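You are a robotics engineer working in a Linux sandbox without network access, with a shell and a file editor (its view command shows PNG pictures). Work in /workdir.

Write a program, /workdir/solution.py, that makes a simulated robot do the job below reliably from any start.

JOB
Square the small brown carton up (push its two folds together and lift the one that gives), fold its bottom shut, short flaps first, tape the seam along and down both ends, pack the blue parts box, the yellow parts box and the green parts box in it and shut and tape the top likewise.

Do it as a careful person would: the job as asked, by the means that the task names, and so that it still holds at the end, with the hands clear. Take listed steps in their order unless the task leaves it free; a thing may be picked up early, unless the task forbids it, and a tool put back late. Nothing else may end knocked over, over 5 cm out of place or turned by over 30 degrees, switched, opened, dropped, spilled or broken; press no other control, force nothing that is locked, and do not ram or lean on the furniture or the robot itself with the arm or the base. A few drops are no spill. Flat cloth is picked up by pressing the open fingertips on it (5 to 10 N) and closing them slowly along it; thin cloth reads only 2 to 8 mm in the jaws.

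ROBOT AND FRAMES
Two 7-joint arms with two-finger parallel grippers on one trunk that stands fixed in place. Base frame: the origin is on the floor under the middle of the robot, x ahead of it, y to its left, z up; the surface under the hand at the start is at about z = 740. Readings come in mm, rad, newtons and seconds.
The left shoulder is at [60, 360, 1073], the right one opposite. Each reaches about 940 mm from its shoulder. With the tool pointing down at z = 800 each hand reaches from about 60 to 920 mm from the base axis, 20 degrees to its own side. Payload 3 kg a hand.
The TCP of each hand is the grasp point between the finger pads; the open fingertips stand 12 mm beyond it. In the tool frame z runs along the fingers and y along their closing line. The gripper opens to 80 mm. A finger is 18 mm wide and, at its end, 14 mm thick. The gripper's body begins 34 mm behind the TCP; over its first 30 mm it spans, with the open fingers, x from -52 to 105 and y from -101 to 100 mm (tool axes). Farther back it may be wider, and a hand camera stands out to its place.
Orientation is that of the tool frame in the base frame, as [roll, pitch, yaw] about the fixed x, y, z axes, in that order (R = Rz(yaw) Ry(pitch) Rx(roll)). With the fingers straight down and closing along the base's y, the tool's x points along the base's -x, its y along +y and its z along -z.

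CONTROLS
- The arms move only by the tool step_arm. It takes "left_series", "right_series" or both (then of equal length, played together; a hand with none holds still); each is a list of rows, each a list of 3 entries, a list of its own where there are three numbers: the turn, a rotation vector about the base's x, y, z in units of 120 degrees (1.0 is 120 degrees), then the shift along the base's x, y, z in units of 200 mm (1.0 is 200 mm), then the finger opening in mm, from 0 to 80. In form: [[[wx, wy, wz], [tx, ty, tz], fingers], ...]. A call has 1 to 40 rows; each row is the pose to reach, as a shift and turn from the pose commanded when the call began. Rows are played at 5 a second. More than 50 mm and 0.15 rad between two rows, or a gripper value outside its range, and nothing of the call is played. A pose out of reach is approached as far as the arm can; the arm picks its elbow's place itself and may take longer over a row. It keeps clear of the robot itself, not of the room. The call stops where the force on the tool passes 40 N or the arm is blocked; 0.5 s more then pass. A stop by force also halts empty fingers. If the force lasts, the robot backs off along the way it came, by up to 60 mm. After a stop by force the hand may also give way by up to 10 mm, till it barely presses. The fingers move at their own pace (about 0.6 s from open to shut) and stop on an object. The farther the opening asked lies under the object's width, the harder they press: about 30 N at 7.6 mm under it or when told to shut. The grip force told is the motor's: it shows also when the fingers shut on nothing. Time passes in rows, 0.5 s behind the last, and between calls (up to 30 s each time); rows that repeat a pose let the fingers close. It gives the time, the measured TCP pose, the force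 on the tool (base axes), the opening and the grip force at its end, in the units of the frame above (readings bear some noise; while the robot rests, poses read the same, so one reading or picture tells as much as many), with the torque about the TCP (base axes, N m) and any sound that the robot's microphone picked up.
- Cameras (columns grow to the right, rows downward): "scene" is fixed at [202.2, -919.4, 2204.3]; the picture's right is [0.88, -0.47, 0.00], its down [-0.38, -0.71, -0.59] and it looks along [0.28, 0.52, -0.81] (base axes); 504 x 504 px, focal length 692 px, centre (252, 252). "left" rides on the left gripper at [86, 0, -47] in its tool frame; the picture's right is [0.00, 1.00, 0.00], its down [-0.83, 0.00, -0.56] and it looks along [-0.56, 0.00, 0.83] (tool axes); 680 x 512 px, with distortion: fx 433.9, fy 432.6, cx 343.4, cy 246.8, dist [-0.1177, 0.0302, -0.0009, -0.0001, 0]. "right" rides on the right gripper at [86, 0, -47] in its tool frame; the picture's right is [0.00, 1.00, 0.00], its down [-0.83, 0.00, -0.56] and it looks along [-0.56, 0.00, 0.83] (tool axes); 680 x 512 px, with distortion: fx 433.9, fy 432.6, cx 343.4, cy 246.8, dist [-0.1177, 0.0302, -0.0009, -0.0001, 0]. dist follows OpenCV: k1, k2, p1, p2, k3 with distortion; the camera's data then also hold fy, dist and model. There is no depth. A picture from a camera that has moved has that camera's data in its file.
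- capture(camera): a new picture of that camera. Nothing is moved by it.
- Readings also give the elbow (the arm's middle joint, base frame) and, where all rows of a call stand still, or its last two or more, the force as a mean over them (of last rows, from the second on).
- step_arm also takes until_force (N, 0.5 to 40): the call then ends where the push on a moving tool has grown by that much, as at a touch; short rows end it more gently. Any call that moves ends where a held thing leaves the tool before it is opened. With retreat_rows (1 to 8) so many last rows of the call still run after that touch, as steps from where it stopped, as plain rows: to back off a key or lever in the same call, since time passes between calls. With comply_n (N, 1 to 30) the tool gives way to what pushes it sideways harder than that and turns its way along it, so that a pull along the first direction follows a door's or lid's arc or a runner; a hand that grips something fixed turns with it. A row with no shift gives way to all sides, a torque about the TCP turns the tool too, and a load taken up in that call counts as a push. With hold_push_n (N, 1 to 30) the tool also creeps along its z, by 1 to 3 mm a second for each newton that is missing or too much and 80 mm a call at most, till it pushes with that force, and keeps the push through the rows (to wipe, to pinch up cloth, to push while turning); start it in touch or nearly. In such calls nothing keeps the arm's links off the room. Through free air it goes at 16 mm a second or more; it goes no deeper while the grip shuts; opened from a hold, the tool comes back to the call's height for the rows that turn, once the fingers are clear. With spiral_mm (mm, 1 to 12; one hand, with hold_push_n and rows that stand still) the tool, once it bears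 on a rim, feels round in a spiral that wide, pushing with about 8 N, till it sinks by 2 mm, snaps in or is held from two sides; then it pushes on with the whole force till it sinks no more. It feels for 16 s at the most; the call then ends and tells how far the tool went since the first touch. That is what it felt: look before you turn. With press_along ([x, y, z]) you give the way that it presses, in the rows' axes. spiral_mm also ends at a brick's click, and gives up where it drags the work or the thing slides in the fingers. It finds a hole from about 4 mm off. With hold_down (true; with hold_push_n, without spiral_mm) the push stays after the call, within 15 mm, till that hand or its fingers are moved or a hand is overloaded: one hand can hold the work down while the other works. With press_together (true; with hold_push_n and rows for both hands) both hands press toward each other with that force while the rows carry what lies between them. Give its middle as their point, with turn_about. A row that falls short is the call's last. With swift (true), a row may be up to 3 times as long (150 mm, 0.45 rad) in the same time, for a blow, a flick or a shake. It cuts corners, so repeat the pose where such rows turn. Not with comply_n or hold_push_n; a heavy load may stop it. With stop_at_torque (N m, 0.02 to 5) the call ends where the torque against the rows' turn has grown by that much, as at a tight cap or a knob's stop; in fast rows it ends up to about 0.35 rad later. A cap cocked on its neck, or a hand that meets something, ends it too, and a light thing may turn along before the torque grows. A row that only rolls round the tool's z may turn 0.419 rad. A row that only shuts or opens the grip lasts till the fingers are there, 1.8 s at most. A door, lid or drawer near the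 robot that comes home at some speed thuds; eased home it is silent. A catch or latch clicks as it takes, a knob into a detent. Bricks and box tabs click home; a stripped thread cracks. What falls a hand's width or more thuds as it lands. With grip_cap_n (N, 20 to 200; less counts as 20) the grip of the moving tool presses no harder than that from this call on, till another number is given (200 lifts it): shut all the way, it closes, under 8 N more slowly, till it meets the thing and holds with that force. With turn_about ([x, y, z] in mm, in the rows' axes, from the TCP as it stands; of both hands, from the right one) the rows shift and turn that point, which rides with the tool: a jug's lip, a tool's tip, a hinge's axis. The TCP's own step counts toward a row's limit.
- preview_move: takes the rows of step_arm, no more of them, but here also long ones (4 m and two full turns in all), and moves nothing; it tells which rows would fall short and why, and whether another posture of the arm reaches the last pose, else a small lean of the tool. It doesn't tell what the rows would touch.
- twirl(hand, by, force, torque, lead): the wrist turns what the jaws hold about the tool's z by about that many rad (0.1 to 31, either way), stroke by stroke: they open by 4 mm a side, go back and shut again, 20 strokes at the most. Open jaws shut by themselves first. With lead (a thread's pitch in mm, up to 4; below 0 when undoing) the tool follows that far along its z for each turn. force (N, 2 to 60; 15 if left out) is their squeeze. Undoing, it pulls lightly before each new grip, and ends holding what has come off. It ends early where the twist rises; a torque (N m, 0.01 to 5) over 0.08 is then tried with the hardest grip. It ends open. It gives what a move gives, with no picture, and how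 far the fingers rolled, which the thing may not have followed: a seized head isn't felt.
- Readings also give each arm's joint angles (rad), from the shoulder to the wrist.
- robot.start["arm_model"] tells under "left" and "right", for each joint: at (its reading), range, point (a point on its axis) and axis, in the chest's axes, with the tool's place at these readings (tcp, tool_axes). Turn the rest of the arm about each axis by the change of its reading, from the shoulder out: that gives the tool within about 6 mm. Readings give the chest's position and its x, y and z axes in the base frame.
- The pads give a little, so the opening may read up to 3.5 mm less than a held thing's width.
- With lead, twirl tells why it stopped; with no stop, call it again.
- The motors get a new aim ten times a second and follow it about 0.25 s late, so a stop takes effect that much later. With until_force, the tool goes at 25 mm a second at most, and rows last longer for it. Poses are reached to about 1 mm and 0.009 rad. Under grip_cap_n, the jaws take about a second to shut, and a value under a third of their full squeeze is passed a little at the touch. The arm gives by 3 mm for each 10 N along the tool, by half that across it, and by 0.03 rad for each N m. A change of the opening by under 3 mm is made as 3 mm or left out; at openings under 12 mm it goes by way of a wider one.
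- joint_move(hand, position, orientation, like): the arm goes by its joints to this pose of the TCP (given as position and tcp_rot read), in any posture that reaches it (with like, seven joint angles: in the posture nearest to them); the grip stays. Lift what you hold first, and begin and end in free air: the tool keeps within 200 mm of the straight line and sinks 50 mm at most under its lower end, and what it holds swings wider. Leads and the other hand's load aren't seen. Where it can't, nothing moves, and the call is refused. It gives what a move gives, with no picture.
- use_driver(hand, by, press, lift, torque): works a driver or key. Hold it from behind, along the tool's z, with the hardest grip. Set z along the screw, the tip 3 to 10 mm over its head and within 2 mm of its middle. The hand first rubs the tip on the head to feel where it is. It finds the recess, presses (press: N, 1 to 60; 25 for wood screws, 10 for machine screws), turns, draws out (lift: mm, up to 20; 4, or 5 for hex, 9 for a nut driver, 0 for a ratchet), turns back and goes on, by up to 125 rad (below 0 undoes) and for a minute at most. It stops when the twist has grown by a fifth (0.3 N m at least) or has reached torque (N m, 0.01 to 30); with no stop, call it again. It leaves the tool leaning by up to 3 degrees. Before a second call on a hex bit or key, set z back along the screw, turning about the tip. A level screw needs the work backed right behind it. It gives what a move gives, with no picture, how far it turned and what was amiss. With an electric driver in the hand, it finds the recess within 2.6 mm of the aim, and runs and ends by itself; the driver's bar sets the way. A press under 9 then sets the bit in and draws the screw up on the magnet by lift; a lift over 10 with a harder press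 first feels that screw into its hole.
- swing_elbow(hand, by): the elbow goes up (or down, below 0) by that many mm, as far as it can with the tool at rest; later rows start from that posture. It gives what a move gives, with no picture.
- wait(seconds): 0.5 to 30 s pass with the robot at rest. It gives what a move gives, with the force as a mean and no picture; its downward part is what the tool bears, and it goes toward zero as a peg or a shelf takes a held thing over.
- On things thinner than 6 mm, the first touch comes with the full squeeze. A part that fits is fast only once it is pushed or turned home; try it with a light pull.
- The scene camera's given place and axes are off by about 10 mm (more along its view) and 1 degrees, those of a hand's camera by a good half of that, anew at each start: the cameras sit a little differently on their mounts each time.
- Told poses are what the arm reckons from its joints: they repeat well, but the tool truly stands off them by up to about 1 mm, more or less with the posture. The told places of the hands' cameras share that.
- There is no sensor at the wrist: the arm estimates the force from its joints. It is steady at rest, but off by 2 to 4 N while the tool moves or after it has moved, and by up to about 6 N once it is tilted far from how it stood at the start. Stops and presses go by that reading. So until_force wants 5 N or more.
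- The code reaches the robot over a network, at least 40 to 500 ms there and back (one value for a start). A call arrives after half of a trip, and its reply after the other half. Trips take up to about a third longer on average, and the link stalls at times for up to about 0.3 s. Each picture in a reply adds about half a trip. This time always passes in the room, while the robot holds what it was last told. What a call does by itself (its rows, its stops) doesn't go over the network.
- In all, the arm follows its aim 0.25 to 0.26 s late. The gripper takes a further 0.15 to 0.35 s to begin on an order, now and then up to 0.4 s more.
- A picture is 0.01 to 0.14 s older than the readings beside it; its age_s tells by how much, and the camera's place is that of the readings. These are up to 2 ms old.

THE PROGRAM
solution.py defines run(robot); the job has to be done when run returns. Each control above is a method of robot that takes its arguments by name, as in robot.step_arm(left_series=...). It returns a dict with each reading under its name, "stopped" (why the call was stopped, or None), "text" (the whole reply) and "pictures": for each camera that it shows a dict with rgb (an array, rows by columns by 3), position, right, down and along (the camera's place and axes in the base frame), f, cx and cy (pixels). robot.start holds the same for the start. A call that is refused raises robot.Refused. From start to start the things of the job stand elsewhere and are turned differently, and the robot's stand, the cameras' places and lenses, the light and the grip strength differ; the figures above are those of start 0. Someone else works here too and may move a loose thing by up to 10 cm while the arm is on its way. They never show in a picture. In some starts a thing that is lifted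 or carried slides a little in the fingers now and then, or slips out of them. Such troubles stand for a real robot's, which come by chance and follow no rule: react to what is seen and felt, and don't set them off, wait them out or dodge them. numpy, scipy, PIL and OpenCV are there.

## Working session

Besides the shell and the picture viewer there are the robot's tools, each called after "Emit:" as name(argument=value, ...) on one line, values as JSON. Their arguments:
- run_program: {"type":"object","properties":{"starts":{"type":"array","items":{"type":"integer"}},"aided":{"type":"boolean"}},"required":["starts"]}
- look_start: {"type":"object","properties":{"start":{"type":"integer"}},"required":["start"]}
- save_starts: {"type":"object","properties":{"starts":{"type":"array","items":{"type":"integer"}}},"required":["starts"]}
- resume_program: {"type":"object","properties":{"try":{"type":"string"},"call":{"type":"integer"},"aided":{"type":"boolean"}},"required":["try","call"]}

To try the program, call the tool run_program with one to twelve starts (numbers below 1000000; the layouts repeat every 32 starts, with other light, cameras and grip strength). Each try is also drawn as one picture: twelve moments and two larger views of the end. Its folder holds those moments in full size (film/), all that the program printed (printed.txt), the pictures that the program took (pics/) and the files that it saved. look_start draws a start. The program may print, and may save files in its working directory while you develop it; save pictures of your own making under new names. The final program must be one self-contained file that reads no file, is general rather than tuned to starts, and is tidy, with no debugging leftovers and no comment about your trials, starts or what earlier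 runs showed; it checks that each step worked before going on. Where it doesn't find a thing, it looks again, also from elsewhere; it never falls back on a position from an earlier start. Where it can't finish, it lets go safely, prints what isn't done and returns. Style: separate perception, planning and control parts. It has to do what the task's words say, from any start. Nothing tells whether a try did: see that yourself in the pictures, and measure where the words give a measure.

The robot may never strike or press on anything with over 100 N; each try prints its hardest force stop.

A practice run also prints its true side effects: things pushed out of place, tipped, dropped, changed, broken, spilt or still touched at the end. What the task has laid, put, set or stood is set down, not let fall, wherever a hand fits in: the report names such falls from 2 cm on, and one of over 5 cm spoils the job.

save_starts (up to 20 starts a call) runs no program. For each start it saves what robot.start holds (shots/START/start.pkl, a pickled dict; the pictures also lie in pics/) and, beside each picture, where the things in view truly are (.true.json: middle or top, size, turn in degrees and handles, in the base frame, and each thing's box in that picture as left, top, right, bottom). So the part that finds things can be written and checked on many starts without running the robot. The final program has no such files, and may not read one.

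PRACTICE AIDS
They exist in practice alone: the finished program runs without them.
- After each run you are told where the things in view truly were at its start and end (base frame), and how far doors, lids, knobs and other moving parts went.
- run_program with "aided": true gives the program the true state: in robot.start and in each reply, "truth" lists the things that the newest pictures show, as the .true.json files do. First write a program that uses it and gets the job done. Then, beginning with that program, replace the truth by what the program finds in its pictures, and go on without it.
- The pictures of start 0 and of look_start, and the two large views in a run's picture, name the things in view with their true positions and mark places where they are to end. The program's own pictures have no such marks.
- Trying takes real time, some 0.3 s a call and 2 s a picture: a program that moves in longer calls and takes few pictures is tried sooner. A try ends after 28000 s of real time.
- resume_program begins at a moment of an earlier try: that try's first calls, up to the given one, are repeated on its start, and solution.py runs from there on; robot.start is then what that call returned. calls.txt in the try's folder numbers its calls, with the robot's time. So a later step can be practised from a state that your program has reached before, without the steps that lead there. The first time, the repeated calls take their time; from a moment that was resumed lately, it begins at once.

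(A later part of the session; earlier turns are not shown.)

```bash
cd /workdir; cat src/4_plan.py src/5_job.py
```

```text
# ======================================================================================
# Planning
# ======================================================================================

STATION_XY, STATION_YAW = (670.0, -210.0), 80.0
PARKED = {'left': Pose((480, 220, 1080), spin=-20), 'right': Pose((480, -480, 1080))}


def station(rim):
    return Frame((*STATION_XY, rim), STATION_YAW)


def squaring_pose(flat, angle):
    """The right hand's pose that keeps the right fold pressed in while the tube is open by `angle`."""
    inward = np.interp(angle, [2, 8, 12, 30, 41, 60, 90], [15, 15, 11, 11, 6, 5, 5])
    down = np.interp(angle, [2, 41, 90], [3.3, 4, 7])
    return flat.pose((10, -131 - SHORT_WALL * cos(angle) + inward, 18.9 + SHORT_WALL * sin(angle) - down), spin=90)


def stop_pose(flat, angle):
    """The left hand's pose that backs the left fold, giving room to the rising wall."""
    room = max(0, 39 - 49 / np.tan(np.radians(angle)))
    return flat.pose((-10, LEFT_FOLD + 6 + room, np.interp(angle, [50, 60], [13, 15])), -90, 3, -90)


def prop_pose(lying, angle, clear=0.0):
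    """The left hand's pose that folds the lying tube's left bottom flap in by `angle`."""
    hinge = vec(-WALL_HEIGHT / 2, HALF_LENGTH, 61)
    face = hinge + 60 * vec(-cos(angle), -sin(angle), 0) + clear * vec(-sin(angle), cos(angle), 0)
    return lying.pose(face + 14 * Y, 0, 86, -180, by=TIP)


def pinch_pose(centre, pitch, yaw, back=0.0):
    """The left hand's pose on the back bottom flap of a tube that is pitched from standing to lying."""
    grasp = vec(HALF_WIDTH, 50, WALL_HEIGHT / 2 + LONG_HINGE + FLAP - 16 + back)
    return Pose.leaning(centre + turn(yaw * Z) @ turn(-pitch * Y) @ grasp, yaw, pitch, yaw - 90)


def short_flap_pose(carton, end, angle, above=0.0):
    """The right hand's pose with its shut fingers on the edge of a short flap."""
    if angle <= 90:
        reach = FLAP + above - np.interp(angle, [15, 40, 60], [4, 1, 0])
        along, up = reach * sin(angle), reach * cos(angle) + CARD / 2 * sin(angle)
    else:
        along, up = (FLAP - 14) * sin(angle) + 14, (FLAP - 14) * cos(angle) + CARD / 2
    return carton.pose((-25, end * (HALF_LENGTH - along), up), 0, 10, -180, by=TIP_FAR_SIDE)


def short_hold_pose(carton, up):
    """The right hand's pose with an open finger on each short flap, leaning clear of the left long flap."""
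    return carton.pose((-11, 0, up + CARD / 2), 0, 28, -180, by=TIP_FAR_SIDE)


def long_flap_pose(carton, side, angle, above=0.0):
    """The left hand's pose with its shut fingers on the edge of a long flap, at the near end."""
    reach = FLAP + above - np.interp(angle, [15, 40, 60], [5, 2, 0])
    across = HALF_WIDTH - (reach - 4) * sin(angle)
    up = LONG_HINGE + reach * cos(angle) + CARD / 2 * sin(angle)
    return carton.pose((side * across, 95, up), -90, 70, -270, by=TIP_FAR_SIDE)


def long_hold_pose(carton, up):
    """The left hand's pose with an open finger on each long flap, at the near end."""
    return carton.pose((0, 88, up + LONG_HINGE + CARD / 2), -90, 70, -270, by=TIP_FAR_SIDE)


def side_hold_pose(carton, up):
    """The left hand's pose on the shut left flap, beside the way of the gun."""
    return carton.pose((62, 30, up + LONG_HINGE + CARD / 2), -180, 55, -180, by=TIP_CAMERA_SIDE)


TAIL = 62.0
TAPE_RADIUS = ROLLER_RADIUS + CARD / 2
TAPE_CORNER = np.pi / 2 * TAPE_RADIUS
TAPE_SEAM = TAIL + TAPE_CORNER, TAIL + TAPE_CORNER + 2 * HALF_LENGTH
TAPE_END = 2 * (TAIL + TAPE_CORNER + HALF_LENGTH)


def roller_pose(carton, run, press, clear=0.0, tilt=0.0):
    """The right hand's pose with the gun's roller `run` mm along the tape's way, pressing with `press`.

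    The way leads up the far wall, along the seam and down the near wall. The pose lies
    deeper than the card by what arm and grip give under that force.
    """
    marks = [0, TAIL, *TAPE_SEAM, TAPE_END - TAIL, TAPE_END]
    facing = np.interp(run, marks, [180, 180, 90, 90, 0, 0])
    normal = vec(0, cos(facing), sin(facing))
    centre = vec(0, HALF_LENGTH * np.interp(run, marks, [-1, -1, -1, 1, 1, 1]),
                 LONG_HINGE - np.interp(run, marks, [TAIL, 0, 0, 0, 0, TAIL]))
    handle = tilt + np.interp(run, [TAPE_SEAM[0], TAPE_SEAM[0] + 130, TAPE_SEAM[1], TAPE_END - TAIL], [88, 80, 55, 35])
    lever = vec(0, -sin(handle + 10), cos(handle + 10))
    give = press * (0.57 * normal + 1.35 * lever * (lever @ normal))
    return carton.pose(centre + (TAPE_RADIUS + clear) * normal - give, 0, 90, -90 - handle, by=ROLLER)


def clamp_poses(centre, yaw, rolled, clear, lean=90):
    """Both hands' poses on the long walls of a carton that has been rolled over by `rolled`."""
    frame = Frame(centre, yaw)
    wall = HALF_WIDTH + CARD / 2 + clear
    by = TIP if lean == 90 else TIP_CAMERA_SIDE if rolled > 90 else TIP_FAR_SIDE
    return {'left': frame.pose((wall, 0, 0), -180, lean, -180 + rolled, by=by),
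            'right': frame.pose((-wall, 0, 0), 0, lean, -rolled, by=by)}


# ======================================================================================
# The job
# ======================================================================================

class Job:
    def __init__(self, robot):
        self.arms = Arms(robot)
        self.eyes = Eyes(robot)
        self.carton = None
        self.gun = None

    def look(self, *hands, tag=''):
        return [self.eyes.picture(hand, tag) for hand in hands]

    def survey(self):
        stops = [(Pose((500, 110, 1080), spin=0), Pose((500, -260, 1080))),
                 (Pose((560, 40, 1030), spin=25), Pose((520, -520, 1080), spin=10)),
                 (Pose((520, 280, 1070), spin=-30), Pose((600, -340, 1040), spin=-50)),
                 (Pose((640, 240, 1060), spin=-85), Pose((650, -520, 1060), spin=75)),
                 (Pose.leaning((690, 170, 1040), -30, 15, -140), Pose.leaning((720, -420, 1040), 20, 15, 135)),
                 (Pose.leaning((690, 90, 1050), 0, 34, -180), Pose.leaning((690, -300, 1050), 0, 34, 180))]
        views = []
        for left, right in stops:
            self.arms.move(left=left, right=right)
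            views += self.look('left', 'right', tag='survey')
        self.carton = self.eyes.flat(views, None)
        self.gun = self.eyes.gun(views, None)

    def draw_near(self):
        arms, flat = self.arms, self.carton
        pull = (flat.points((-WALL_HEIGHT / 2, LEFT_FOLD, 0))[0] - 590) / cos(flat.yaw)
        spot = lambda back, up: flat.pose((-back, -85, 13.3 + up), by=TIP)
        arms.move(left=PARKED['left'], right=spot(0, 150))
        self.carton = flat = self.eyes.flat(self.look('right', tag='flat'), flat)
        if pull > 15:
            arms.move(right=spot(0, 15))
            arms.move(right=spot(0, -6), step=6, rest=1, touching=True)
            arms.move(right=[spot(pull + 2, -6)], step=10, rest=1, touching=True)
            arms.move(right=spot(pull, 150))
            self.carton = self.eyes.flat(self.look('right', tag='flat'), flat.moved((-pull, 0, 0)))

    def square(self):
        arms, flat = self.arms, self.carton
        left, right = stop_pose(flat, 2) + 11 * flat.R[:, 1], squaring_pose(flat, 2) + -26 * flat.R[:, 1]
        arms.move(left=[12, left + 90 * Z], right=[30, right + 90 * Z])
        self.carton = flat = self.eyes.flat(self.look('left', 'right', tag='flat'), flat)
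        left, right = stop_pose(flat, 2) + 11 * flat.R[:, 1], squaring_pose(flat, 2) + -26 * flat.R[:, 1]
        arms.move(left=[left + 30 * Z, left], right=[right + 30 * Z, right], step=20)
        arms.move(left=stop_pose(flat, 2), right=squaring_pose(flat, 2), step=4, rest=2, touching=True)
        self.note('pressed')
        for angles in ([3, 4, 5, 6.5, 8, 10, 12, 15], np.arange(18, 91, 3), [93, 95, 92, 89.5]):
            arms.move(left=[stop_pose(flat, a) for a in angles], right=[squaring_pose(flat, a) for a in angles], touching=True)
            self.note(f'square {angles[-1]}')

    def prop(self):
        arms, lying = self.arms, self.carton
        arms.move(left=[lying.pose((-20, 200, 130), spin=-90), 0, lying.pose((-130, 200, 200), 20, 50, -130),
                        prop_pose(lying, 0, 15) + vec(-50, 0, 60), prop_pose(lying, 0, 15)])
        arms.move(left=[prop_pose(lying, a, -3) for a in range(0, 91, 6)], step=6, rest=2, touching=True)
        self.note('propped')
        arms.move(left=[prop_pose(lying, 60, 10), prop_pose(lying, 30, 25), lying.pose((-200, 80, 70), 0, 86, -180),
                        lying.pose((-230, 50, 190), 0, 88, -180)], step=20)
        corner = arms.aim['right']
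        arms.move(right=[corner + 9 * Z, corner + vec(0, -15, 45)], step=5)
        arms.move(right=[80, Pose(lying.points((-60, -220, 330)), spin=lying.yaw + 55)])
        self.carton = self.eyes.lying(self.look('left', 'right', tag='lying'), lying)

    def stand_up(self):
        arms, lying = self.arms, self.carton
        centre, yaw = lying.points((0, 0, HALF_WIDTH + CARD / 2)), lying.yaw
        arms.move(left=[40, pinch_pose(centre, 90, yaw, 75)], right=PARKED['right'])
        self.look('left', tag='lying')
        arms.move(left=pinch_pose(centre, 90, yaw), step=15)
        arms.grip('left', 0)
        self.note('pinched')
        aloft, goal = vec(560, -190, 935), station(RIM_BOTTOM_UP).p - WALL_HEIGHT / 2 * Z
        way = [pinch_pose(centre + 70 * Z, 90, yaw), pinch_pose(aloft, 90, yaw)]
        way += [pinch_pose(aloft, 90 * (1 - t), yaw + (STATION_YAW - yaw) * t) for t in np.linspace(0, 1, 22)]
        arms.move(left=way + [pinch_pose(goal + 50 * Z, 0, STATION_YAW)], step=20)
        self.note('aloft')
        arms.move(left=pinch_pose(goal + 1 * Z, 0, STATION_YAW), step=8, touching=True)
        self.note('set')
        arms.grip('left', 30)
        arms.move(left=[pinch_pose(goal, 0, STATION_YAW, 45), Pose((500, 50, 1120), spin=-20)])
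        self.carton = station(RIM_BOTTOM_UP)

    def view_carton(self, tag):
        carton = self.carton
        self.arms.move(right=[carton.pose((-40, 0, 210), 0, 45, -180), carton.pose((-60, 0, 270), 0, 55, -180)])
        self.carton = self.eyes.standing(self.look('right', tag=tag), carton)
        return self.carton

    def fold_short(self):
        arms = self.arms
        for end in (-1, 1):
            carton = self.view_carton('open')
            arms.move(right=[0, short_flap_pose(carton, end, 0, 70), short_flap_pose(carton, end, 0, 15)])
            arms.move(right=short_flap_pose(carton, end, 0), step=5, rest=1, touching=True)
            self.note('on edge')
            arms.move(right=[short_flap_pose(carton, end, a) for a in range(4, 121, 4)], rest=2, touching=True)
            self.note('bent')
            arms.move(right=arms.aim['right'] + 140 * Z, step=15)

    def fold_long(self):
        arms = self.arms
        carton = self.view_carton('shorts')
        arms.move(right=[80, short_hold_pose(carton, 110)],
                  left=[0, Pose.leaning((470, 0, 1100), 20, 45, -120), long_flap_pose(carton, 1, 0, 40) + 70 * carton.R[:, 1]])
        arms.move(right=short_hold_pose(carton, -2), step=10, rest=1, touching=True)
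        self.note('shorts held')
        arms.move(left=[long_flap_pose(carton, 1, 0, 40), long_flap_pose(carton, 1, 0, 15)])
        arms.move(left=long_flap_pose(carton, 1, 0), step=5, rest=1, touching=True)
        arms.move(left=[long_flap_pose(carton, 1, a) for a in range(3, 61, 3)], rest=1, touching=True)
        self.note('long 60')
        away = -carton.R[:, 0]
        arms.move(right=[short_hold_pose(carton, 20) + 8 * away, short_hold_pose(carton, 130) + 20 * away], step=12)
        arms.move(left=[long_flap_pose(carton, 1, a) for a in range(63, 91, 3)], rest=2, touching=True)
        self.note('long 90')
        pressed = arms.aim['left']
        arms.move(left=[pressed + (50 * Z - 15 * away), pressed + (110 * Z - 15 * away)], step=15)
        carton = self.view_carton('long1')
        arms.move(left=[long_flap_pose(carton, -1, 0, 30), long_flap_pose(carton, -1, 0, 15)])
        arms.move(left=long_flap_pose(carton, -1, 0), step=5, rest=1, touching=True)
        arms.move(left=[long_flap_pose(carton, -1, a) for a in range(3, 91, 3)], rest=2, touching=True)
        self.note('long 90')
        pressed = arms.aim['left']
        arms.move(left=[pressed + (40 * Z + 15 * away), pressed + (80 * Z + 15 * away), 80, long_hold_pose(carton, 90)], step=15)
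        self.carton = carton = self.eyes.standing(self.look('left', 'right', tag='long2'), carton)
        arms.move(left=long_hold_pose(carton, 75))
        arms.move(left=long_hold_pose(carton, -9), step=6, rest=2, touching=True)
        self.note('longs held')
        self.carton = self.eyes.standing(self.look('right', tag='shut'), carton)

    def take_gun(self):
        arms, gun = self.arms, self.gun
        arms.move(right=[Pose((600, -430, 1080), spin=-20), 60, gun.pose((0, 0, 170))])
        self.gun = gun = self.eyes.gun(self.look('right', tag='gun'), gun)
        arms.move(right=[gun.pose((0, 0, 60)), gun.pose((0, 0, 0))], step=25)
        arms.grip('right', 0)
        self.look('right', tag='gripped')
        arms.move(right=[gun.pose((0, 0, 80)), Pose((580, -500, 1000))], step=25)
        self.note('gun')

    def tape(self):
        arms, carton = self.arms, self.carton
        start = roller_pose(carton, 0, 0, 20)
        arms.move(right=[Pose.leaning((680, -420, 1120), 80, 60, -55), start + 130 * Z, start], step=25, swing=5, rest=1)
        self.look('left', 'right', 'scene', tag='tape')
        def roll(first, last, step=6):
            arms.sounds = ''
            arms.move(right=[roller_pose(carton, run, 8) for run in np.linspace(first, last, int((last - first) / step) + 2)], step=5, rest=1, touching=True)
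            self.note(f'roll {last:.0f} {arms.sounds}', carton)
        marks = [0, 0, 15, 30, 45, TAIL, TAPE_SEAM[0], *(TAPE_SEAM[0] + vec(10, 20, 30, 40, 80, 130))]
        for a, b in zip(marks, marks[1:]):
            roll(a, b, 3 if a < 90 else 6)
        self.look('left', 'scene', tag='tape')
        arms.move(left=long_hold_pose(carton, 30) + 30 * carton.R[:, 1], step=10)
        arms.move(left=[Pose.leaning(carton.points((170, 130, 110)), 0, 25, -150), side_hold_pose(carton, 70), side_hold_pose(carton, 15)])
        arms.move(left=side_hold_pose(carton, -8), step=5, rest=1, touching=True)
        marks = [TAPE_SEAM[0] + 130, TAPE_SEAM[0] + 200, TAPE_SEAM[1], *(TAPE_END - TAIL + vec(0, 15, 30, 45, TAIL))]
        for a, b in zip(marks, marks[1:]):
            roll(a, b, 3 if a > 320 else 6)
        self.look('scene', tag='tape')
        for tilt in (10, 20, 25, 30):
            arms.sounds = ''
            arms.move(right=roller_pose(carton, TAPE_END, 6, tilt=tilt), swing=2, rest=1, touching=True)
            self.note(f'tilt {tilt} {arms.sounds}', carton)
        for clear in (10, 30, 50, 70, 90, 110, 130):
            arms.sounds = ''
            arms.move(right=roller_pose(carton, TAPE_END, 0, clear, tilt=25), step=8, rest=1, touching=True)
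            self.note(f'clear {clear} {arms.sounds}', carton)
            if arms.sounds: break
        self.look('scene', tag='tape')

    def note(self, *a):
        pass
```

```bash
cd /workdir; cat dev/mk2.sh dev/truth_eyes.py dev/harness.py dev/dry.py dev/fake.py dev/lay.py
```

```text
#!/bin/bash
# usage: mk2.sh "stage stage ..." [run call]
cd /workdir
{ cat src/1_base.py src/2_ctrl.py ${EYES:-dev/truth_eyes.py} src/4_plan.py src/5_job.py $EXTRA; echo "STAGES = '''$1'''.split()"; if [ -n "$2" ]; then echo "RESUME = ($2, $3)"; else echo "RESUME = None"; fi; cat dev/harness.py; } > solution.py
python3 -m py_compile solution.py

import pickle, os, time
np.set_printoptions(precision=1, suppress=True, linewidth=170)
def things_of(views):
    T = {}
    for v in views:
        for x in (v['truth'] if isinstance(v, dict) else v.truth) or []: T[x['name'].replace('small brown carton', 'C').strip()] = x
    return T
def true_front(T):
    if 'C' in T and T['C']['tilt'] < 20: return Frame((*T['C']['centre'][:2], TABLE), T['C']['yaw'] + 90)
    if 'C inside' in T:
        yaw = T['C inside']['yaw'] + 90
        return Frame(vec(*T['C inside']['top'][:2], TABLE) + 45 * vec(cos(yaw), sin(yaw), 0), yaw)
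def true_standing(T, guess):
    got = []; ax = []
    for n, x in T.items():
        if 'flap' in n and n.startswith('C '):
            long = 'front' in n or 'back' in n
            got.append((long, guess.local(x['pivot'])))
            if long: ax.append(wrap(heading(x['axis']) - guess.yaw - 90, 180))
    if not got: return None
    yaw = np.mean(ax) if ax else 0.0
    R = turn(yaw * Z)
    c = [p - R @ (np.sign(p[0]) * HALF_WIDTH * X if long else np.sign(p[1]) * HALF_LENGTH * Y) for long, p in got]
    by = {}
    for (long, p), cc in zip(got, c): by[long, np.sign(p[0 if long else 1])] = R.T @ cc
    both = lambda k: [by[k, s] for s in (1, -1) if (k, s) in by]
    L, S = both(True), both(False)
    m = np.mean(L, 0) if len(L) == 2 else np.mean(S, 0) if len(S) == 2 else vec((L or S)[0][0], (S or L)[0][1], 0)
    return guess.moved(R @ vec(m[0], m[1], 0), yaw)
def true_gun(T):
    if 'red tape gun' in T:
        g = T['red tape gun']; return Frame(g['handles'][0], g['yaw']).moved((45, 0, 0))
def flaps_text(T):
    ab = lambda n: ''.join(w[0] for w in n.split()[1:])
    return ' '.join(f"{ab(n)}={x['now']:.0f}" for n, x in sorted(T.items()) if 'now' in x and abs(x['now']) > 0.5 and n != 'C back wall')
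def fr(f): return 'None' if f is None else f'{f.p} {f.yaw:.1f}'
class Eyes:
    def __init__(s, robot): s.robot = robot
    def picture(s, cam, tag=''):
        r = s.robot.capture(camera=cam); d = dict(pic=r['pictures'][cam], truth=r.get('truth'), cam=cam, tag=tag)
        pickle.dump(d, open(f'v{s.robot.n:03d}_{tag}_{cam[0]}.pkl', 'wb')); cv2.imwrite(f'v{s.robot.n:03d}_{tag}_{cam[0]}.png', d['pic']['rgb'][..., ::-1])
        return d
    def out(s, kind, f, guess, T): print(f'   SEE {kind} {fr(f)} {flaps_text(T)}'); return f or guess
    def flat(s, views, guess): T = things_of(views); return s.out('flat', true_front(T), guess, T)
    def lying(s, views, guess): T = things_of(views); return s.out('lying', true_front(T), guess, T)
    def standing(s, views, guess): T = things_of(views); return s.out('standing', true_standing(T, guess), guess, T)
    def gun(s, views, guess): T = things_of(views); return s.out('gun', true_gun(T), guess, {})

class Counted:
    def __init__(s, robot, n): s.robot = robot; s.n = n
    def __getattr__(s, k):
        v = getattr(s.robot, k)
        if k in ('start', 'Refused') or not callable(v): return v
        def f(**kw):
            s.n += 1
            return v(**kw)
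        return f
def note(job, tag, frame=None):
    a = job.arms; out = []
    for h in HANDS:
        R = np.eye(3) if frame is None else frame.R
        out.append(f"| {h[0]} lag{a.lag(h) @ R} F{a.force(h) @ R} g{a.gap(h):.1f}")
    if frame is not None: out.append(f"roller{frame.local(a.measured('right').points(ROLLER))}")
    print(f'[{a.robot.n}]', tag, *out)
Job.note = note
def enc(v):
    if isinstance(v, Pose): return ('Pose', v.p, v.swing, v.spin)
    if isinstance(v, Frame): return ('Frame', v.p, v.yaw)
    if isinstance(v, dict): return {k: enc(x) for k, x in v.items()}
    return v
def dec(v):
    if isinstance(v, tuple) and v and isinstance(v[0], str) and v[0] in ('Pose', 'Frame'): return globals()[v[0]](*v[1:])
    if isinstance(v, dict): return {k: dec(x) for k, x in v.items()}
    return v
def run(robot):
    hist = {}; first = 0; n = 0
    if RESUME:
        import glob
        hist = pickle.load(open(glob.glob(f'/workdir/runs/{RESUME[0]:03d}_*/state.pkl')[0], 'rb')); n = RESUME[1]
        first = max(i for i, v in hist.items() if v['n'] == n); hist = {i: v for i, v in hist.items() if i <= first}
    robot = Counted(robot, n); job = Job(robot)
    if RESUME:
        st = dec(hist[first]); job.arms.aim, job.arms.opening = st['aim'], st['opening']; job.__dict__.update(st['job']); job.eyes.__dict__.update(st['eyes'])
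    for i, name in enumerate(STAGES + ['end']):
        if i < first: continue
        hist[i] = enc(dict(n=robot.n, aim=job.arms.aim, opening=dict(job.arms.opening), job={k: v for k, v in job.__dict__.items() if k not in ('arms', 'eyes')}, eyes={k: v for k, v in job.eyes.__dict__.items() if k != 'robot'}))
        pickle.dump(hist, open('state.pkl', 'wb'))
        print(f"== {name} @{robot.n} t={job.arms.reading['t']:.0f}")
        if name == 'end': break
        try: eval('job.' + name + ('' if '(' in name else '()'))
        except Trouble as e:
            print('TROUBLE', e); job.note('at'); print({h: job.arms.measured(h).p for h in HANDS}); job.look('scene', tag='trouble'); break
        if hasattr(robot.robot, 'report'): robot.robot.report(name)
import sys,os; sys.path.insert(0,'/workdir/dev'); os.makedirs('/tmp/dry',exist_ok=True); os.chdir('/tmp/dry')
exec(open('/workdir/solution.py').read())
from fake import Fake
from lay import things
RESUME=None; Job.note=lambda *a:None
for start in map(int,sys.argv[1:]):
    c=things(start)['small brown carton']; flat=Frame((*c['centre'][:2],740),c['yaw']+90)
    class Eyes:
        def __init__(s,r): pass
        picture=lambda *a:None
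        flat=lambda s,v,g:g or flat
        lying=standing=lambda s,v,g:g
        gun=lambda s,v,g:g or Frame((707,flat.p[1]-440,769),8)
    import builtins; pr=builtins.print; builtins.print=lambda *a,**k:None if str(a[0]).startswith('==') else pr(*a,**k)
    pr('start',start); r=Fake(start); run(r); builtins.print=pr; print('t',r.rows/5,'calls',r.calls)
# offline stand-in for the robot: min-norm IK only
import sys,pickle; sys.path.insert(0,'/workdir/dev')
import numpy as np
from scipy.spatial.transform import Rotation as Rot
from kin import ARM
def solve(a,q,p,R):
    lo=a.rg[:,0].copy(); hi=a.rg[:,1]; lo[3]=0.47
    for k in range(25):
        pp,RR,P,W=a.fk(q,True); e=np.r_[(p-pp)/300,Rot.from_matrix(R@RR.T).as_rotvec()]
        if np.linalg.norm(e)<5e-4: break
        J=np.vstack([np.cross(W,pp-P).T/300,W.T]); act=np.ones(7,bool)
        for _ in range(3):
            Ja=J*act; dq=Ja.T@np.linalg.solve(Ja@Ja.T+2e-4*np.eye(6),e)
            bad=((q+dq>hi)|(q+dq<lo))&act
            if not bad.any(): break
            act&=~bad
        q=np.clip(q+dq*min(1,.3/(1e-9+np.abs(dq).max())),lo,hi)
    return q,np.linalg.norm(e[:3])*300,np.linalg.norm(e[3:]),np.minimum(q-lo,hi-q)
class Fake:
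    class Refused(Exception): pass
    def __init__(s,start=10):
        st=pickle.load(open(f'/workdir/shots/{start}/start.pkl','rb')); s.start=st; s.q={h:np.array(st[h+'_joint angles']) for h in ARM}
        s.c={h:(np.array(st[h+'_position']),Rot.from_euler('xyz',st[h+'_tcp_rot']).as_matrix()) for h in ARM}; s.g={h:80. for h in ARM}; s.reset(); s.rows=0; s.calls=0
    def reset(s): s.worst={h:(9,0) for h in ARM}; s.jump={h:0 for h in ARM}; s.fail={h:0 for h in ARM}
    def report(s,tag):
        print(f'{tag:14s}',*[f"{h[0]}: m{s.worst[h][0]:.2f}@j{s.worst[h][1]+1} dq{s.jump[h]:.2f} {'FAIL%.0f'%s.fail[h] if s.fail[h] else ''} {np.round(s.q[h],1).tolist()}" for h in ARM if s.worst[h][0]<9]); s.reset()
    def step_arm(s,**kw):
        s.calls+=1; n=0
        for h in ARM:
            rows=kw.get(h+'_series')
            if not rows: continue
            n=len(rows); assert n<=40
            p0,R0=s.c[h]; pp,Rp=p0,R0
            for w,t,g in rows:
                p=p0+200*np.array(t); R=Rot.from_rotvec(np.radians(120)*np.array(w)).as_matrix()@R0
                assert np.linalg.norm(p-pp)<=50 and Rot.from_matrix(R@Rp.T).magnitude()<=.15,(np.linalg.norm(p-pp),Rot.from_matrix(R@Rp.T).magnitude())
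                q,e,an,m=solve(ARM[h],s.q[h],p,R); s.jump[h]=max(s.jump[h],np.abs(q-s.q[h]).max()); s.q[h]=q
                if m.min()<s.worst[h][0]: s.worst[h]=(m.min(),m.argmin())
                if e>2 or an>.02: s.fail[h]=max(s.fail[h],e+an*300)
                pp,Rp=p,R
            s.c[h]=(p,R); s.g[h]=g
        s.rows+=n+2.5
        r={'stopped':None,'t':s.rows/5}
        for h in ARM: r.update({h+'_position':s.c[h][0],h+'_tcp_rot':Rot.from_matrix(s.c[h][1]).as_euler('xyz'),h+'_contact_force':[0,0,0],h+'_finger_gap':s.g[h],h+'_joint angles':s.q[h]})
        return r
import json,glob,numpy as np,cv2
def things(s):
    T={}
    for f in sorted(glob.glob(f'/workdir/shots/{s}/pics/*.true.json')):
        d=json.load(open(f)); d=d['things'] if isinstance(d,dict) else d
        for x in d: T[x['name']]=x
    return T
if __name__=='__main__':
  S=0.2; W,H=270,130; im=np.full((H*8,W*4,3),255,np.uint8)
  for s in range(32):
    T=things(s); o=np.array([(s%4)*W,(s//4)*H])
    px=lambda p:(o+np.array([(550-p[1])*S,(1080-p[0])*S])).astype(int)
    def rect(c,yaw,a0,a1,b0,b1,col):
        e=np.array([np.cos(np.radians(yaw)),np.sin(np.radians(yaw))]); n=np.array([-e[1],e[0]])
        cv2.polylines(im,[np.array([px(np.array(c[:2])+a*e+b*n) for a,b in((a0,b0),(a1,b0),(a1,b1),(a0,b1))])],True,col,1)
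    cv2.line(im,px((548,550)),px((548,-620)),(0,0,0)); cv2.line(im,px((548,0)),px((500,0)),(0,0,0))
    c=T.get('small brown carton'); line=f'{s:2d} '
    if c: rect(c['centre'],c['yaw'],-120,290,-136,136,(40,90,140)); line+=f"C{c['centre'][:2]} {c['yaw']} "
    for n,col in(('blue',(255,0,0)),('yellow',(0,190,220)),('green',(0,150,0))):
        b=T.get(n+' parts box')
        if b: rect(b['centre'],b['yaw'],-55,55,-26,26,col); line+=f"{n[0]}{b['centre'][:2]} "
    for n,x in T.items():
        if 'gun' in n: cv2.circle(im,px(x['centre']),8,(0,0,255)); line+=f"GUN{x['centre']} {x['yaw']} {x.get('handles')}"
        elif 'carton' not in n and 'parts box' not in n and 'centre' in x: cv2.circle(im,px(x['centre']),2,(100,100,100))
    cv2.putText(im,str(s),o+(3,12),0,.4,(0,0,0)); print(line.replace('.0',''))
  cv2.imwrite('/tmp/m.png',im)
```

```bash
cd /workdir; dev/mk2.sh "survey draw_near square prop stand_up fold_short fold_long take_gun tape"; python3 dev/dry.py 10
```

```text
start 10
survey         l: m0.70@j4 dq0.18  [0.3, 0.2, 0.1, 2.0, -0.6, 0.4, -2.2] r: m0.66@j4 dq0.15  [-0.1, 0.1, 0.2, 2.2, -0.3, 0.2, -2.8]
draw_near      l: m0.64@j4 dq0.11  [0.2, -0.3, 0.1, 2.4, 0.1, 1.1, -0.1] r: m0.81@j4 dq0.13  [0.5, 0.4, -0.2, 2.0, 0.1, 0.8, 0.2]
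square         l: m0.66@j4 dq0.10  [0.3, 0.8, 0.2, 1.8, -0.2, 0.5, -1.0] r: m0.94@j4 dq0.15  [0.2, 0.3, 0.0, 2.0, -0.0, 0.8, -1.3]
prop           l: m0.50@j4 dq0.20  [1.0, 0.3, 0.2, 2.4, -1.9, 1.5, -0.4] r: m0.87@j4 dq0.10  [0.1, -0.1, -0.1, 2.2, -0.0, 1.1, -0.9]
stand_up       l: m0.62@j4 dq0.23  [0.1, -0.1, 0.5, 2.0, 0.0, 1.2, 0.2] r: m0.63@j4 dq0.09  [-0.1, -0.3, -0.2, 2.4, -0.1, 1.1, -0.2]
fold_short     r: m0.19@j7 dq0.14  [0.1, 0.1, 0.1, 2.1, 0.2, 0.9, 1.8]
fold_long      l: m0.71@j5 dq0.12  [0.4, 0.7, 0.6, 1.8, -2.2, 1.0, -0.9] r: m0.35@j7 dq0.15  [-0.2, 0.1, 0.1, 1.9, 1.0, 1.3, 1.3]
take_gun       r: m0.84@j4 dq0.13  [-0.3, 0.1, 0.0, 2.2, -0.0, 0.9, -0.3]
tape           l: m0.54@j2 dq0.20  [-0.2, 1.2, 1.1, 1.5, -0.1, 0.6, -1.4] r: m0.00@j4 dq0.78 FAIL7 [1.0, -0.8, -0.9, 3.0, 1.6, 0.9, 0.0]
t 252.7 calls 93
```

Emit:
run_program(starts=[10], aided=true)

```text
start 10: the program crashed; ended at 21 s after 18 calls; force stops 0; side effects: none; picture: runs/038_start10/film.png
truly, at the start (base frame, mm): small brown carton middle [730.0, -100.0, 742.0], turned -90.0 degrees; blue parts box middle [915.0, 106.0, 760.0], turned 109.0 degrees; small brown carton inside top [685.0, -100.0, 828.0], turned -90.0 degrees; yellow parts box middle [658.0, 217.0, 760.0], turned 137.0 degrees; green parts box middle [815.0, 119.0, 760.0], turned 89.0 degrees; small brown carton back bottom flap middle [636.0, -270.0, 752.0], turned to 0.0 degrees (shut 90.0, open 0.0); small brown carton right bottom flap middle [640.0, -305.0, 745.0], turned to -0.0 degrees (shut 90.0, open 0.0); small brown carton back wall middle [730.0, -270.0, 752.0], turned to 178.0 degrees (shut 90.0, open 0.0); small brown carton right wall middle [730.0, -305.0, 745.0], turned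 to 2.0 degrees (shut 90.0, open 0.0); small brown carton front bottom flap middle [636.0, -100.0, 742.0], turned to 0.0 degrees (shut 90.0, open 0.0); small brown carton left bottom flap middle [640.0, -65.0, 749.0], turned to 0.0 degrees (shut 90.0, open 0.0); red button middle [640.0, 380.0, 746.0], turned -90.0 degrees; small brown carton back top flap middle [824.0, -270.0, 752.0], turned to 0.0 degrees (shut 90.0, open 0.0); small brown carton right top flap middle [820.0, -305.0, 745.0], turned to -0.0 degrees (shut 90.0, open 0.0); cream shaft socket middle [633.0, 459.0, 750.0], turned -80.0 degrees; small brown carton left wall middle [730.0, -65.0, 749.0], turned to 2.0 degrees (shut 90.0, open 0.0)
truly, at the end (base frame, mm): small brown carton middle [730.0, -100.0, 742.0], turned -90.0 degrees; blue parts box middle [915.0, 106.0, 760.0], turned 109.0 degrees; small brown carton inside top [685.0, -100.0, 828.0], turned -90.0 degrees; yellow parts box middle [658.0, 217.0, 760.0], turned 137.0 degrees; green parts box middle [815.0, 119.0, 760.0], turned 89.0 degrees; small brown carton back wall middle [730.0, -270.0, 752.0], turned to 178.0 degrees (shut 90.0, open 0.0); small brown carton back bottom flap middle [636.0, -270.0, 752.0], turned to 0.0 degrees (shut 90.0, open 0.0); small brown carton right wall middle [730.0, -305.0, 745.0], turned to 2.0 degrees (shut 90.0, open 0.0); small brown carton right bottom flap middle [640.0, -305.0, 745.0], turned to -0.0 degrees (shut 90.0, open 0.0); small brown carton back top flap middle [824.0, -270.0, 752.0], turned to 0.0 degrees (shut 90.0, open 0.0); small brown carton right top flap middle [820.0, -305.0, 745.0], turned to -0.0 degrees (shut 90.0, open 0.0); small brown carton left wall middle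 [730.0, -65.0, 749.0], turned to 2.0 degrees (shut 90.0, open 0.0); small brown carton left bottom flap middle [640.0, -65.0, 749.0], turned to 0.0 degrees (shut 90.0, open 0.0); small brown carton left top flap middle [820.0, -65.0, 749.0], turned to 0.0 degrees (shut 90.0, open 0.0); red tape gun middle [754.0, -523.0, 769.0], turned 5.0 degrees; small brown carton front bottom flap middle [636.0, -100.0, 742.0], turned to 0.0 degrees (shut 90.0, open 0.0)
truly, parts that move: small brown carton back bottom flap turns from 90 (shut) to 0 (open) degrees: 0 at the start, 0 to 0 on the way, 0 at the end; small brown carton right bottom flap turns from 90 (shut) to 0 (open) degrees: -0 at the start, -0 to -0 on the way, -0 at the end; small brown carton back wall turns from 90 (shut) to 0 (open) degrees: 178 at the start, 178 to 178 on the way, 178 at the end; small brown carton right wall turns from 90 (shut) to 0 (open) degrees: 2 at the start, 2 to 2 on the way, 2 at the end; small brown carton front bottom flap turns from 90 (shut) to 0 (open) degrees: 0 at the start, 0 to 0 on the way, 0 at the end; small brown carton left bottom flap turns from 90 (shut) to 0 (open) degrees: 0 at the start, 0 to 0 on the way, 0 at the end; small brown carton back top flap turns from 90 (shut) to 0 (open) degrees: 0 at the start, 0 to 0 on the way, 0 at the end; small brown carton right top flap turns from 90 (shut) to 0 (open) degrees: -0 at the start, -0 to -0 on the way, -0 at the end
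== survey @0 t=0
   SEE flat [ 730. -100.  740.] 0.0 lw=2 rw=2
   SEE gun [ 706.8 -544.1  769. ] 5.0 
Traceback (most recent call last):
  File "solution.py", line 608, in run
    if hasattr(robot.robot, 'report'): robot.robot.report(name)
                                       ~~~~~~~~~~~~~~~~~~^^^^^^
TypeError: Robot.__getattr__.<locals>.call() takes 0 positional arguments but 1 was given
```

```bash
cd /workdir; sed -i "s/if hasattr(robot.robot, 'report'): robot.robot.report(name)/if type(robot.robot).__name__ == 'Fake': robot.robot.report(name)/" dev/harness.py; dev/mk2.sh "survey draw_near square prop stand_up fold_short fold_long take_gun tape"
```

```text
(no output)
```

Emit:
run_program(starts=[10], aided=true)

```text
start 10: the program ran to its end; ended at 283 s after 122 calls; force stops 0; side effects: pc carton back bottom is still touched; pc gun is still touched; picture: runs/039_start10/film.png
truly, at the start (base frame, mm): small brown carton middle [730.0, -100.0, 742.0], turned -90.0 degrees; blue parts box middle [915.0, 106.0, 760.0], turned 109.0 degrees; small brown carton inside top [685.0, -100.0, 828.0], turned -90.0 degrees; yellow parts box middle [658.0, 217.0, 760.0], turned 137.0 degrees; green parts box middle [815.0, 119.0, 760.0], turned 89.0 degrees; small brown carton back bottom flap middle [636.0, -270.0, 752.0], turned to 0.0 degrees (shut 90.0, open 0.0); small brown carton right bottom flap middle [640.0, -305.0, 745.0], turned to -0.0 degrees (shut 90.0, open 0.0); small brown carton back wall middle [730.0, -270.0, 752.0], turned to 178.0 degrees (shut 90.0, open 0.0); small brown carton right wall middle [730.0, -305.0, 745.0], turned to 2.0 degrees (shut 90.0, open 0.0); small brown carton front bottom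 flap middle [636.0, -100.0, 742.0], turned to 0.0 degrees (shut 90.0, open 0.0); small brown carton left bottom flap middle [640.0, -65.0, 749.0], turned to 0.0 degrees (shut 90.0, open 0.0); red button middle [640.0, 380.0, 746.0], turned -90.0 degrees; small brown carton back top flap middle [824.0, -270.0, 752.0], turned to 0.0 degrees (shut 90.0, open 0.0); small brown carton right top flap middle [820.0, -305.0, 745.0], turned to -0.0 degrees (shut 90.0, open 0.0); cream shaft socket middle [633.0, 459.0, 750.0], turned -80.0 degrees; small brown carton left wall middle [730.0, -65.0, 749.0], turned to 2.0 degrees (shut 90.0, open 0.0)
truly, at the end (base frame, mm): small brown carton middle [656.0, -315.0, 876.0], turned -13.0 degrees; blue parts box middle [915.0, 106.0, 760.0], turned 109.0 degrees; small brown carton inside top [676.0, -231.0, 921.0], turned -13.0 degrees; yellow parts box middle [658.0, 217.0, 760.0], turned 137.0 degrees; green parts box middle [815.0, 119.0, 760.0], turned 89.0 degrees; small brown carton back bottom flap middle [692.0, -190.0, 927.0], turned to 90.3 degrees (shut 90.0, open 0.0); small brown carton back wall middle [702.0, -148.0, 876.0], turned to 92.3 degrees (shut 90.0, open 0.0); red tape gun middle [528.0, -197.0, 1044.0], turned -13.0 degrees; small brown carton left bottom flap middle [602.0, -215.0, 923.0], turned to 90.0 degrees (shut 90.0, open 0.0); small brown carton front bottom flap middle [666.0, -273.0, 927.0], turned to 90.3 degrees (shut 90.0, open 0.0); small brown carton right bottom flap middle [756.0, -248.0, 923.0], turned to 90.0 degrees (shut 90.0, open 0.0); small brown carton left wall middle [560.0, -203.0, 876.0], turned to 87.7 degrees (shut 90.0, open 0.0); small brown carton right wall middle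 [798.0, -259.0, 876.0], turned to 87.7 degrees (shut 90.0, open 0.0); small brown carton left top flap middle [561.0, -203.0, 786.0], turned to 0.0 degrees (shut 90.0, open 0.0); small brown carton front top flap middle [656.0, -314.0, 783.0], turned to 1.1 degrees (shut 90.0, open 0.0); small brown carton right top flap middle [798.0, -259.0, 786.0], turned to -0.0 degrees (shut 90.0, open 0.0)
truly, parts that move: small brown carton back bottom flap turns from 90 (shut) to 0 (open) degrees: 0 at the start, -2.9 to 90.3 on the way, 90.3 at the end; small brown carton right bottom flap turns from 90 (shut) to 0 (open) degrees: -0 at the start, -0 to 119.1 on the way, 90 at the end; small brown carton back wall turns from 90 (shut) to 0 (open) degrees: 178 at the start, 87.2 to 178 on the way, 92.3 at the end; small brown carton right wall turns from 90 (shut) to 0 (open) degrees: 2 at the start, 2 to 92.8 on the way, 87.7 at the end; small brown carton front bottom flap turns from 90 (shut) to 0 (open) degrees: 0 at the start, -3.6 to 90.3 on the way, 90.3 at the end; small brown carton left bottom flap turns from 90 (shut) to 0 (open) degrees: 0 at the start, 0 to 117.8 on the way, 90 at the end; small brown carton back top flap turns from 90 (shut) to 0 (open) degrees: 0 at the start, -0.4 to 2.1 on the way, -0.3 at the end; small brown carton right top flap turns from 90 (shut) to 0 (open) degrees: -0 at the start, -0 to -0 on the way, -0 at the end
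-0.8  8. ] F[ 2.5 -0.9 12.5] g80.0 | r lag[-0.2 -1.6  1.8] F[ 1.9 -4.3 -1.4] g22.7 roller[  -0.2 -120.    14.6]
[99] roll 104  | l lag[-1.4 -0.7  8. ] F[ 2.3 -0.8 12.6] g80.0 | r lag[ 0.1 -2.1  1.7] F[ 1.6 -3.5 -2.2] g23.7 roller[   0.6 -111.    14.6]
[100] roll 114  | l lag[-1.4 -0.7  8. ] F[ 2.4 -0.8 12.6] g80.0 | r lag[-0.1 -2.   2.2] F[ 2.4 -3.  -3. ] g24.6 roller[   0.3 -101.6   15.1]
[101] roll 124  | l lag[-1.3 -0.7  8. ] F[ 3.4 -1.6 12.3] g80.0 | r lag[ 0.3 -2.   2.4] F[ 3.9 -3.  -2.3] g25.6 roller[ -0.  -90.7  15.5]
[102] roll 164 rip | l lag[-1.2 -0.6  8. ] F[ 2.9 -1.4 12.4] g80.0 | r lag[ 0.7 -0.4  4.9] F[1.5 1.2 4.9] g26.6 roller[  1.6 -45.3  18.4]
[103] roll 214 rip, rip, rip | l lag[-1.2 -0.6  8. ] F[ 2.8 -0.8 12.1] g80.0 | r lag[ 1.3 -0.7  4. ] F[1.8 0.1 3.2] g25.3 roller[ 1.2  5.3 17.6]
[109] roll 284 rip, rip, rip, rip | l lag[ 1.5 -1.9  7.4] F[-3.8  2.  15.8] g80.0 | r lag[ 0.3 -0.6  0.5] F[2.  0.8 0.3] g23.7 roller[ 0.5 79.4 13.6]
[110] roll 328 rip, rip, rip | l lag[ 1.5 -1.9  7.4] F[-3.7  1.9 15.7] g80.0 | r lag[ 0.2 -0.2  0.7] F[0.8 2.1 0.4] g23.4 roller[ -0.5 125.   12.7]
[111] roll 350  | l lag[ 1.5 -1.9  7.4] F[-3.3  1.7 15.7] g80.0 | r lag[ 0.2 -0.2  0.6] F[1.4 3.4 2.5] g23.0 roller[ -0.3 125.1  10.9]
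[112] roll 365  | l lag[ 1.5 -1.9  7.3] F[-3.5  2.5 15.5] g80.0 | r lag[ 0.6 -0.4  1.2] F[1.9 1.7 3.9] g24.6 roller[  0.5 123.3  -1.8]
[113] roll 380 rip | l lag[ 1.5 -1.8  7.3] F[-3.3  2.  15.4] g80.0 | r lag[ 0.4 -0.3  1.8] F[1.7 3.1 4.5] g26.2 roller[  0.5 122.5 -15.4]
[114] roll 395  | l lag[ 1.5 -1.8  7.3] F[-3.3  2.  15.6] g80.0 | r lag[ 1.  -0.3  2. ] F[2.1 2.8 5.2] g28.2 roller[  0.9 121.6 -29.2]
[115] roll 412 rip | l lag[ 1.5 -1.8  7.3] F[-3.2  1.9 15.4] g80.0 | r lag[ 0.7 -0.2  2.6] F[2.7 2.  5.6] g30.7 roller[  0.7 120.6 -44.5]
[117] tilt 10 rip | l lag[ 1.4 -1.7  7.3] F[-3.1  1.9 14.9] g80.0 | r lag[ 1.4 -0.3  3.2] F[1.9 3.3 8.4] g32.3 roller[  1.5 119.5 -45.4]
[118] tilt 20 rip | l lag[ 1.5 -1.7  7.3] F[-2.9  1.1 14.9] g80.0 | r lag[ 0.9 -0.6  4.3] F[ 3.8  3.3 10.6] g34.6 roller[  1.7 115.  -45.3]
[119] tilt 25  | l lag[ 1.4 -1.7  7.3] F[-4.   1.2 14.3] g80.0 | r lag[ 1.  -0.7  4.7] F[3.3 0.7 9.8] g36.2 roller[  1.6 113.  -46. ]
[120] tilt 30 rip | l lag[ 1.5 -1.5  7.3] F[-3.7  1.4 14.3] g80.0 | r lag[ 0.8 -1.   6.7] F[ 2.4  3.9 15.7] g37.8 roller[  1.4 110.5 -45. ]
[121] clear 10 rip | l lag[ 1.3 -1.7  7.3] F[-3.5  1.6 14.6] g80.0 | r lag[ 0.1 -2.   3.1] F[1.5 0.2 7.7] g37.8 roller[  0.1 135.4 -51.5]
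== end @122 t=282
```

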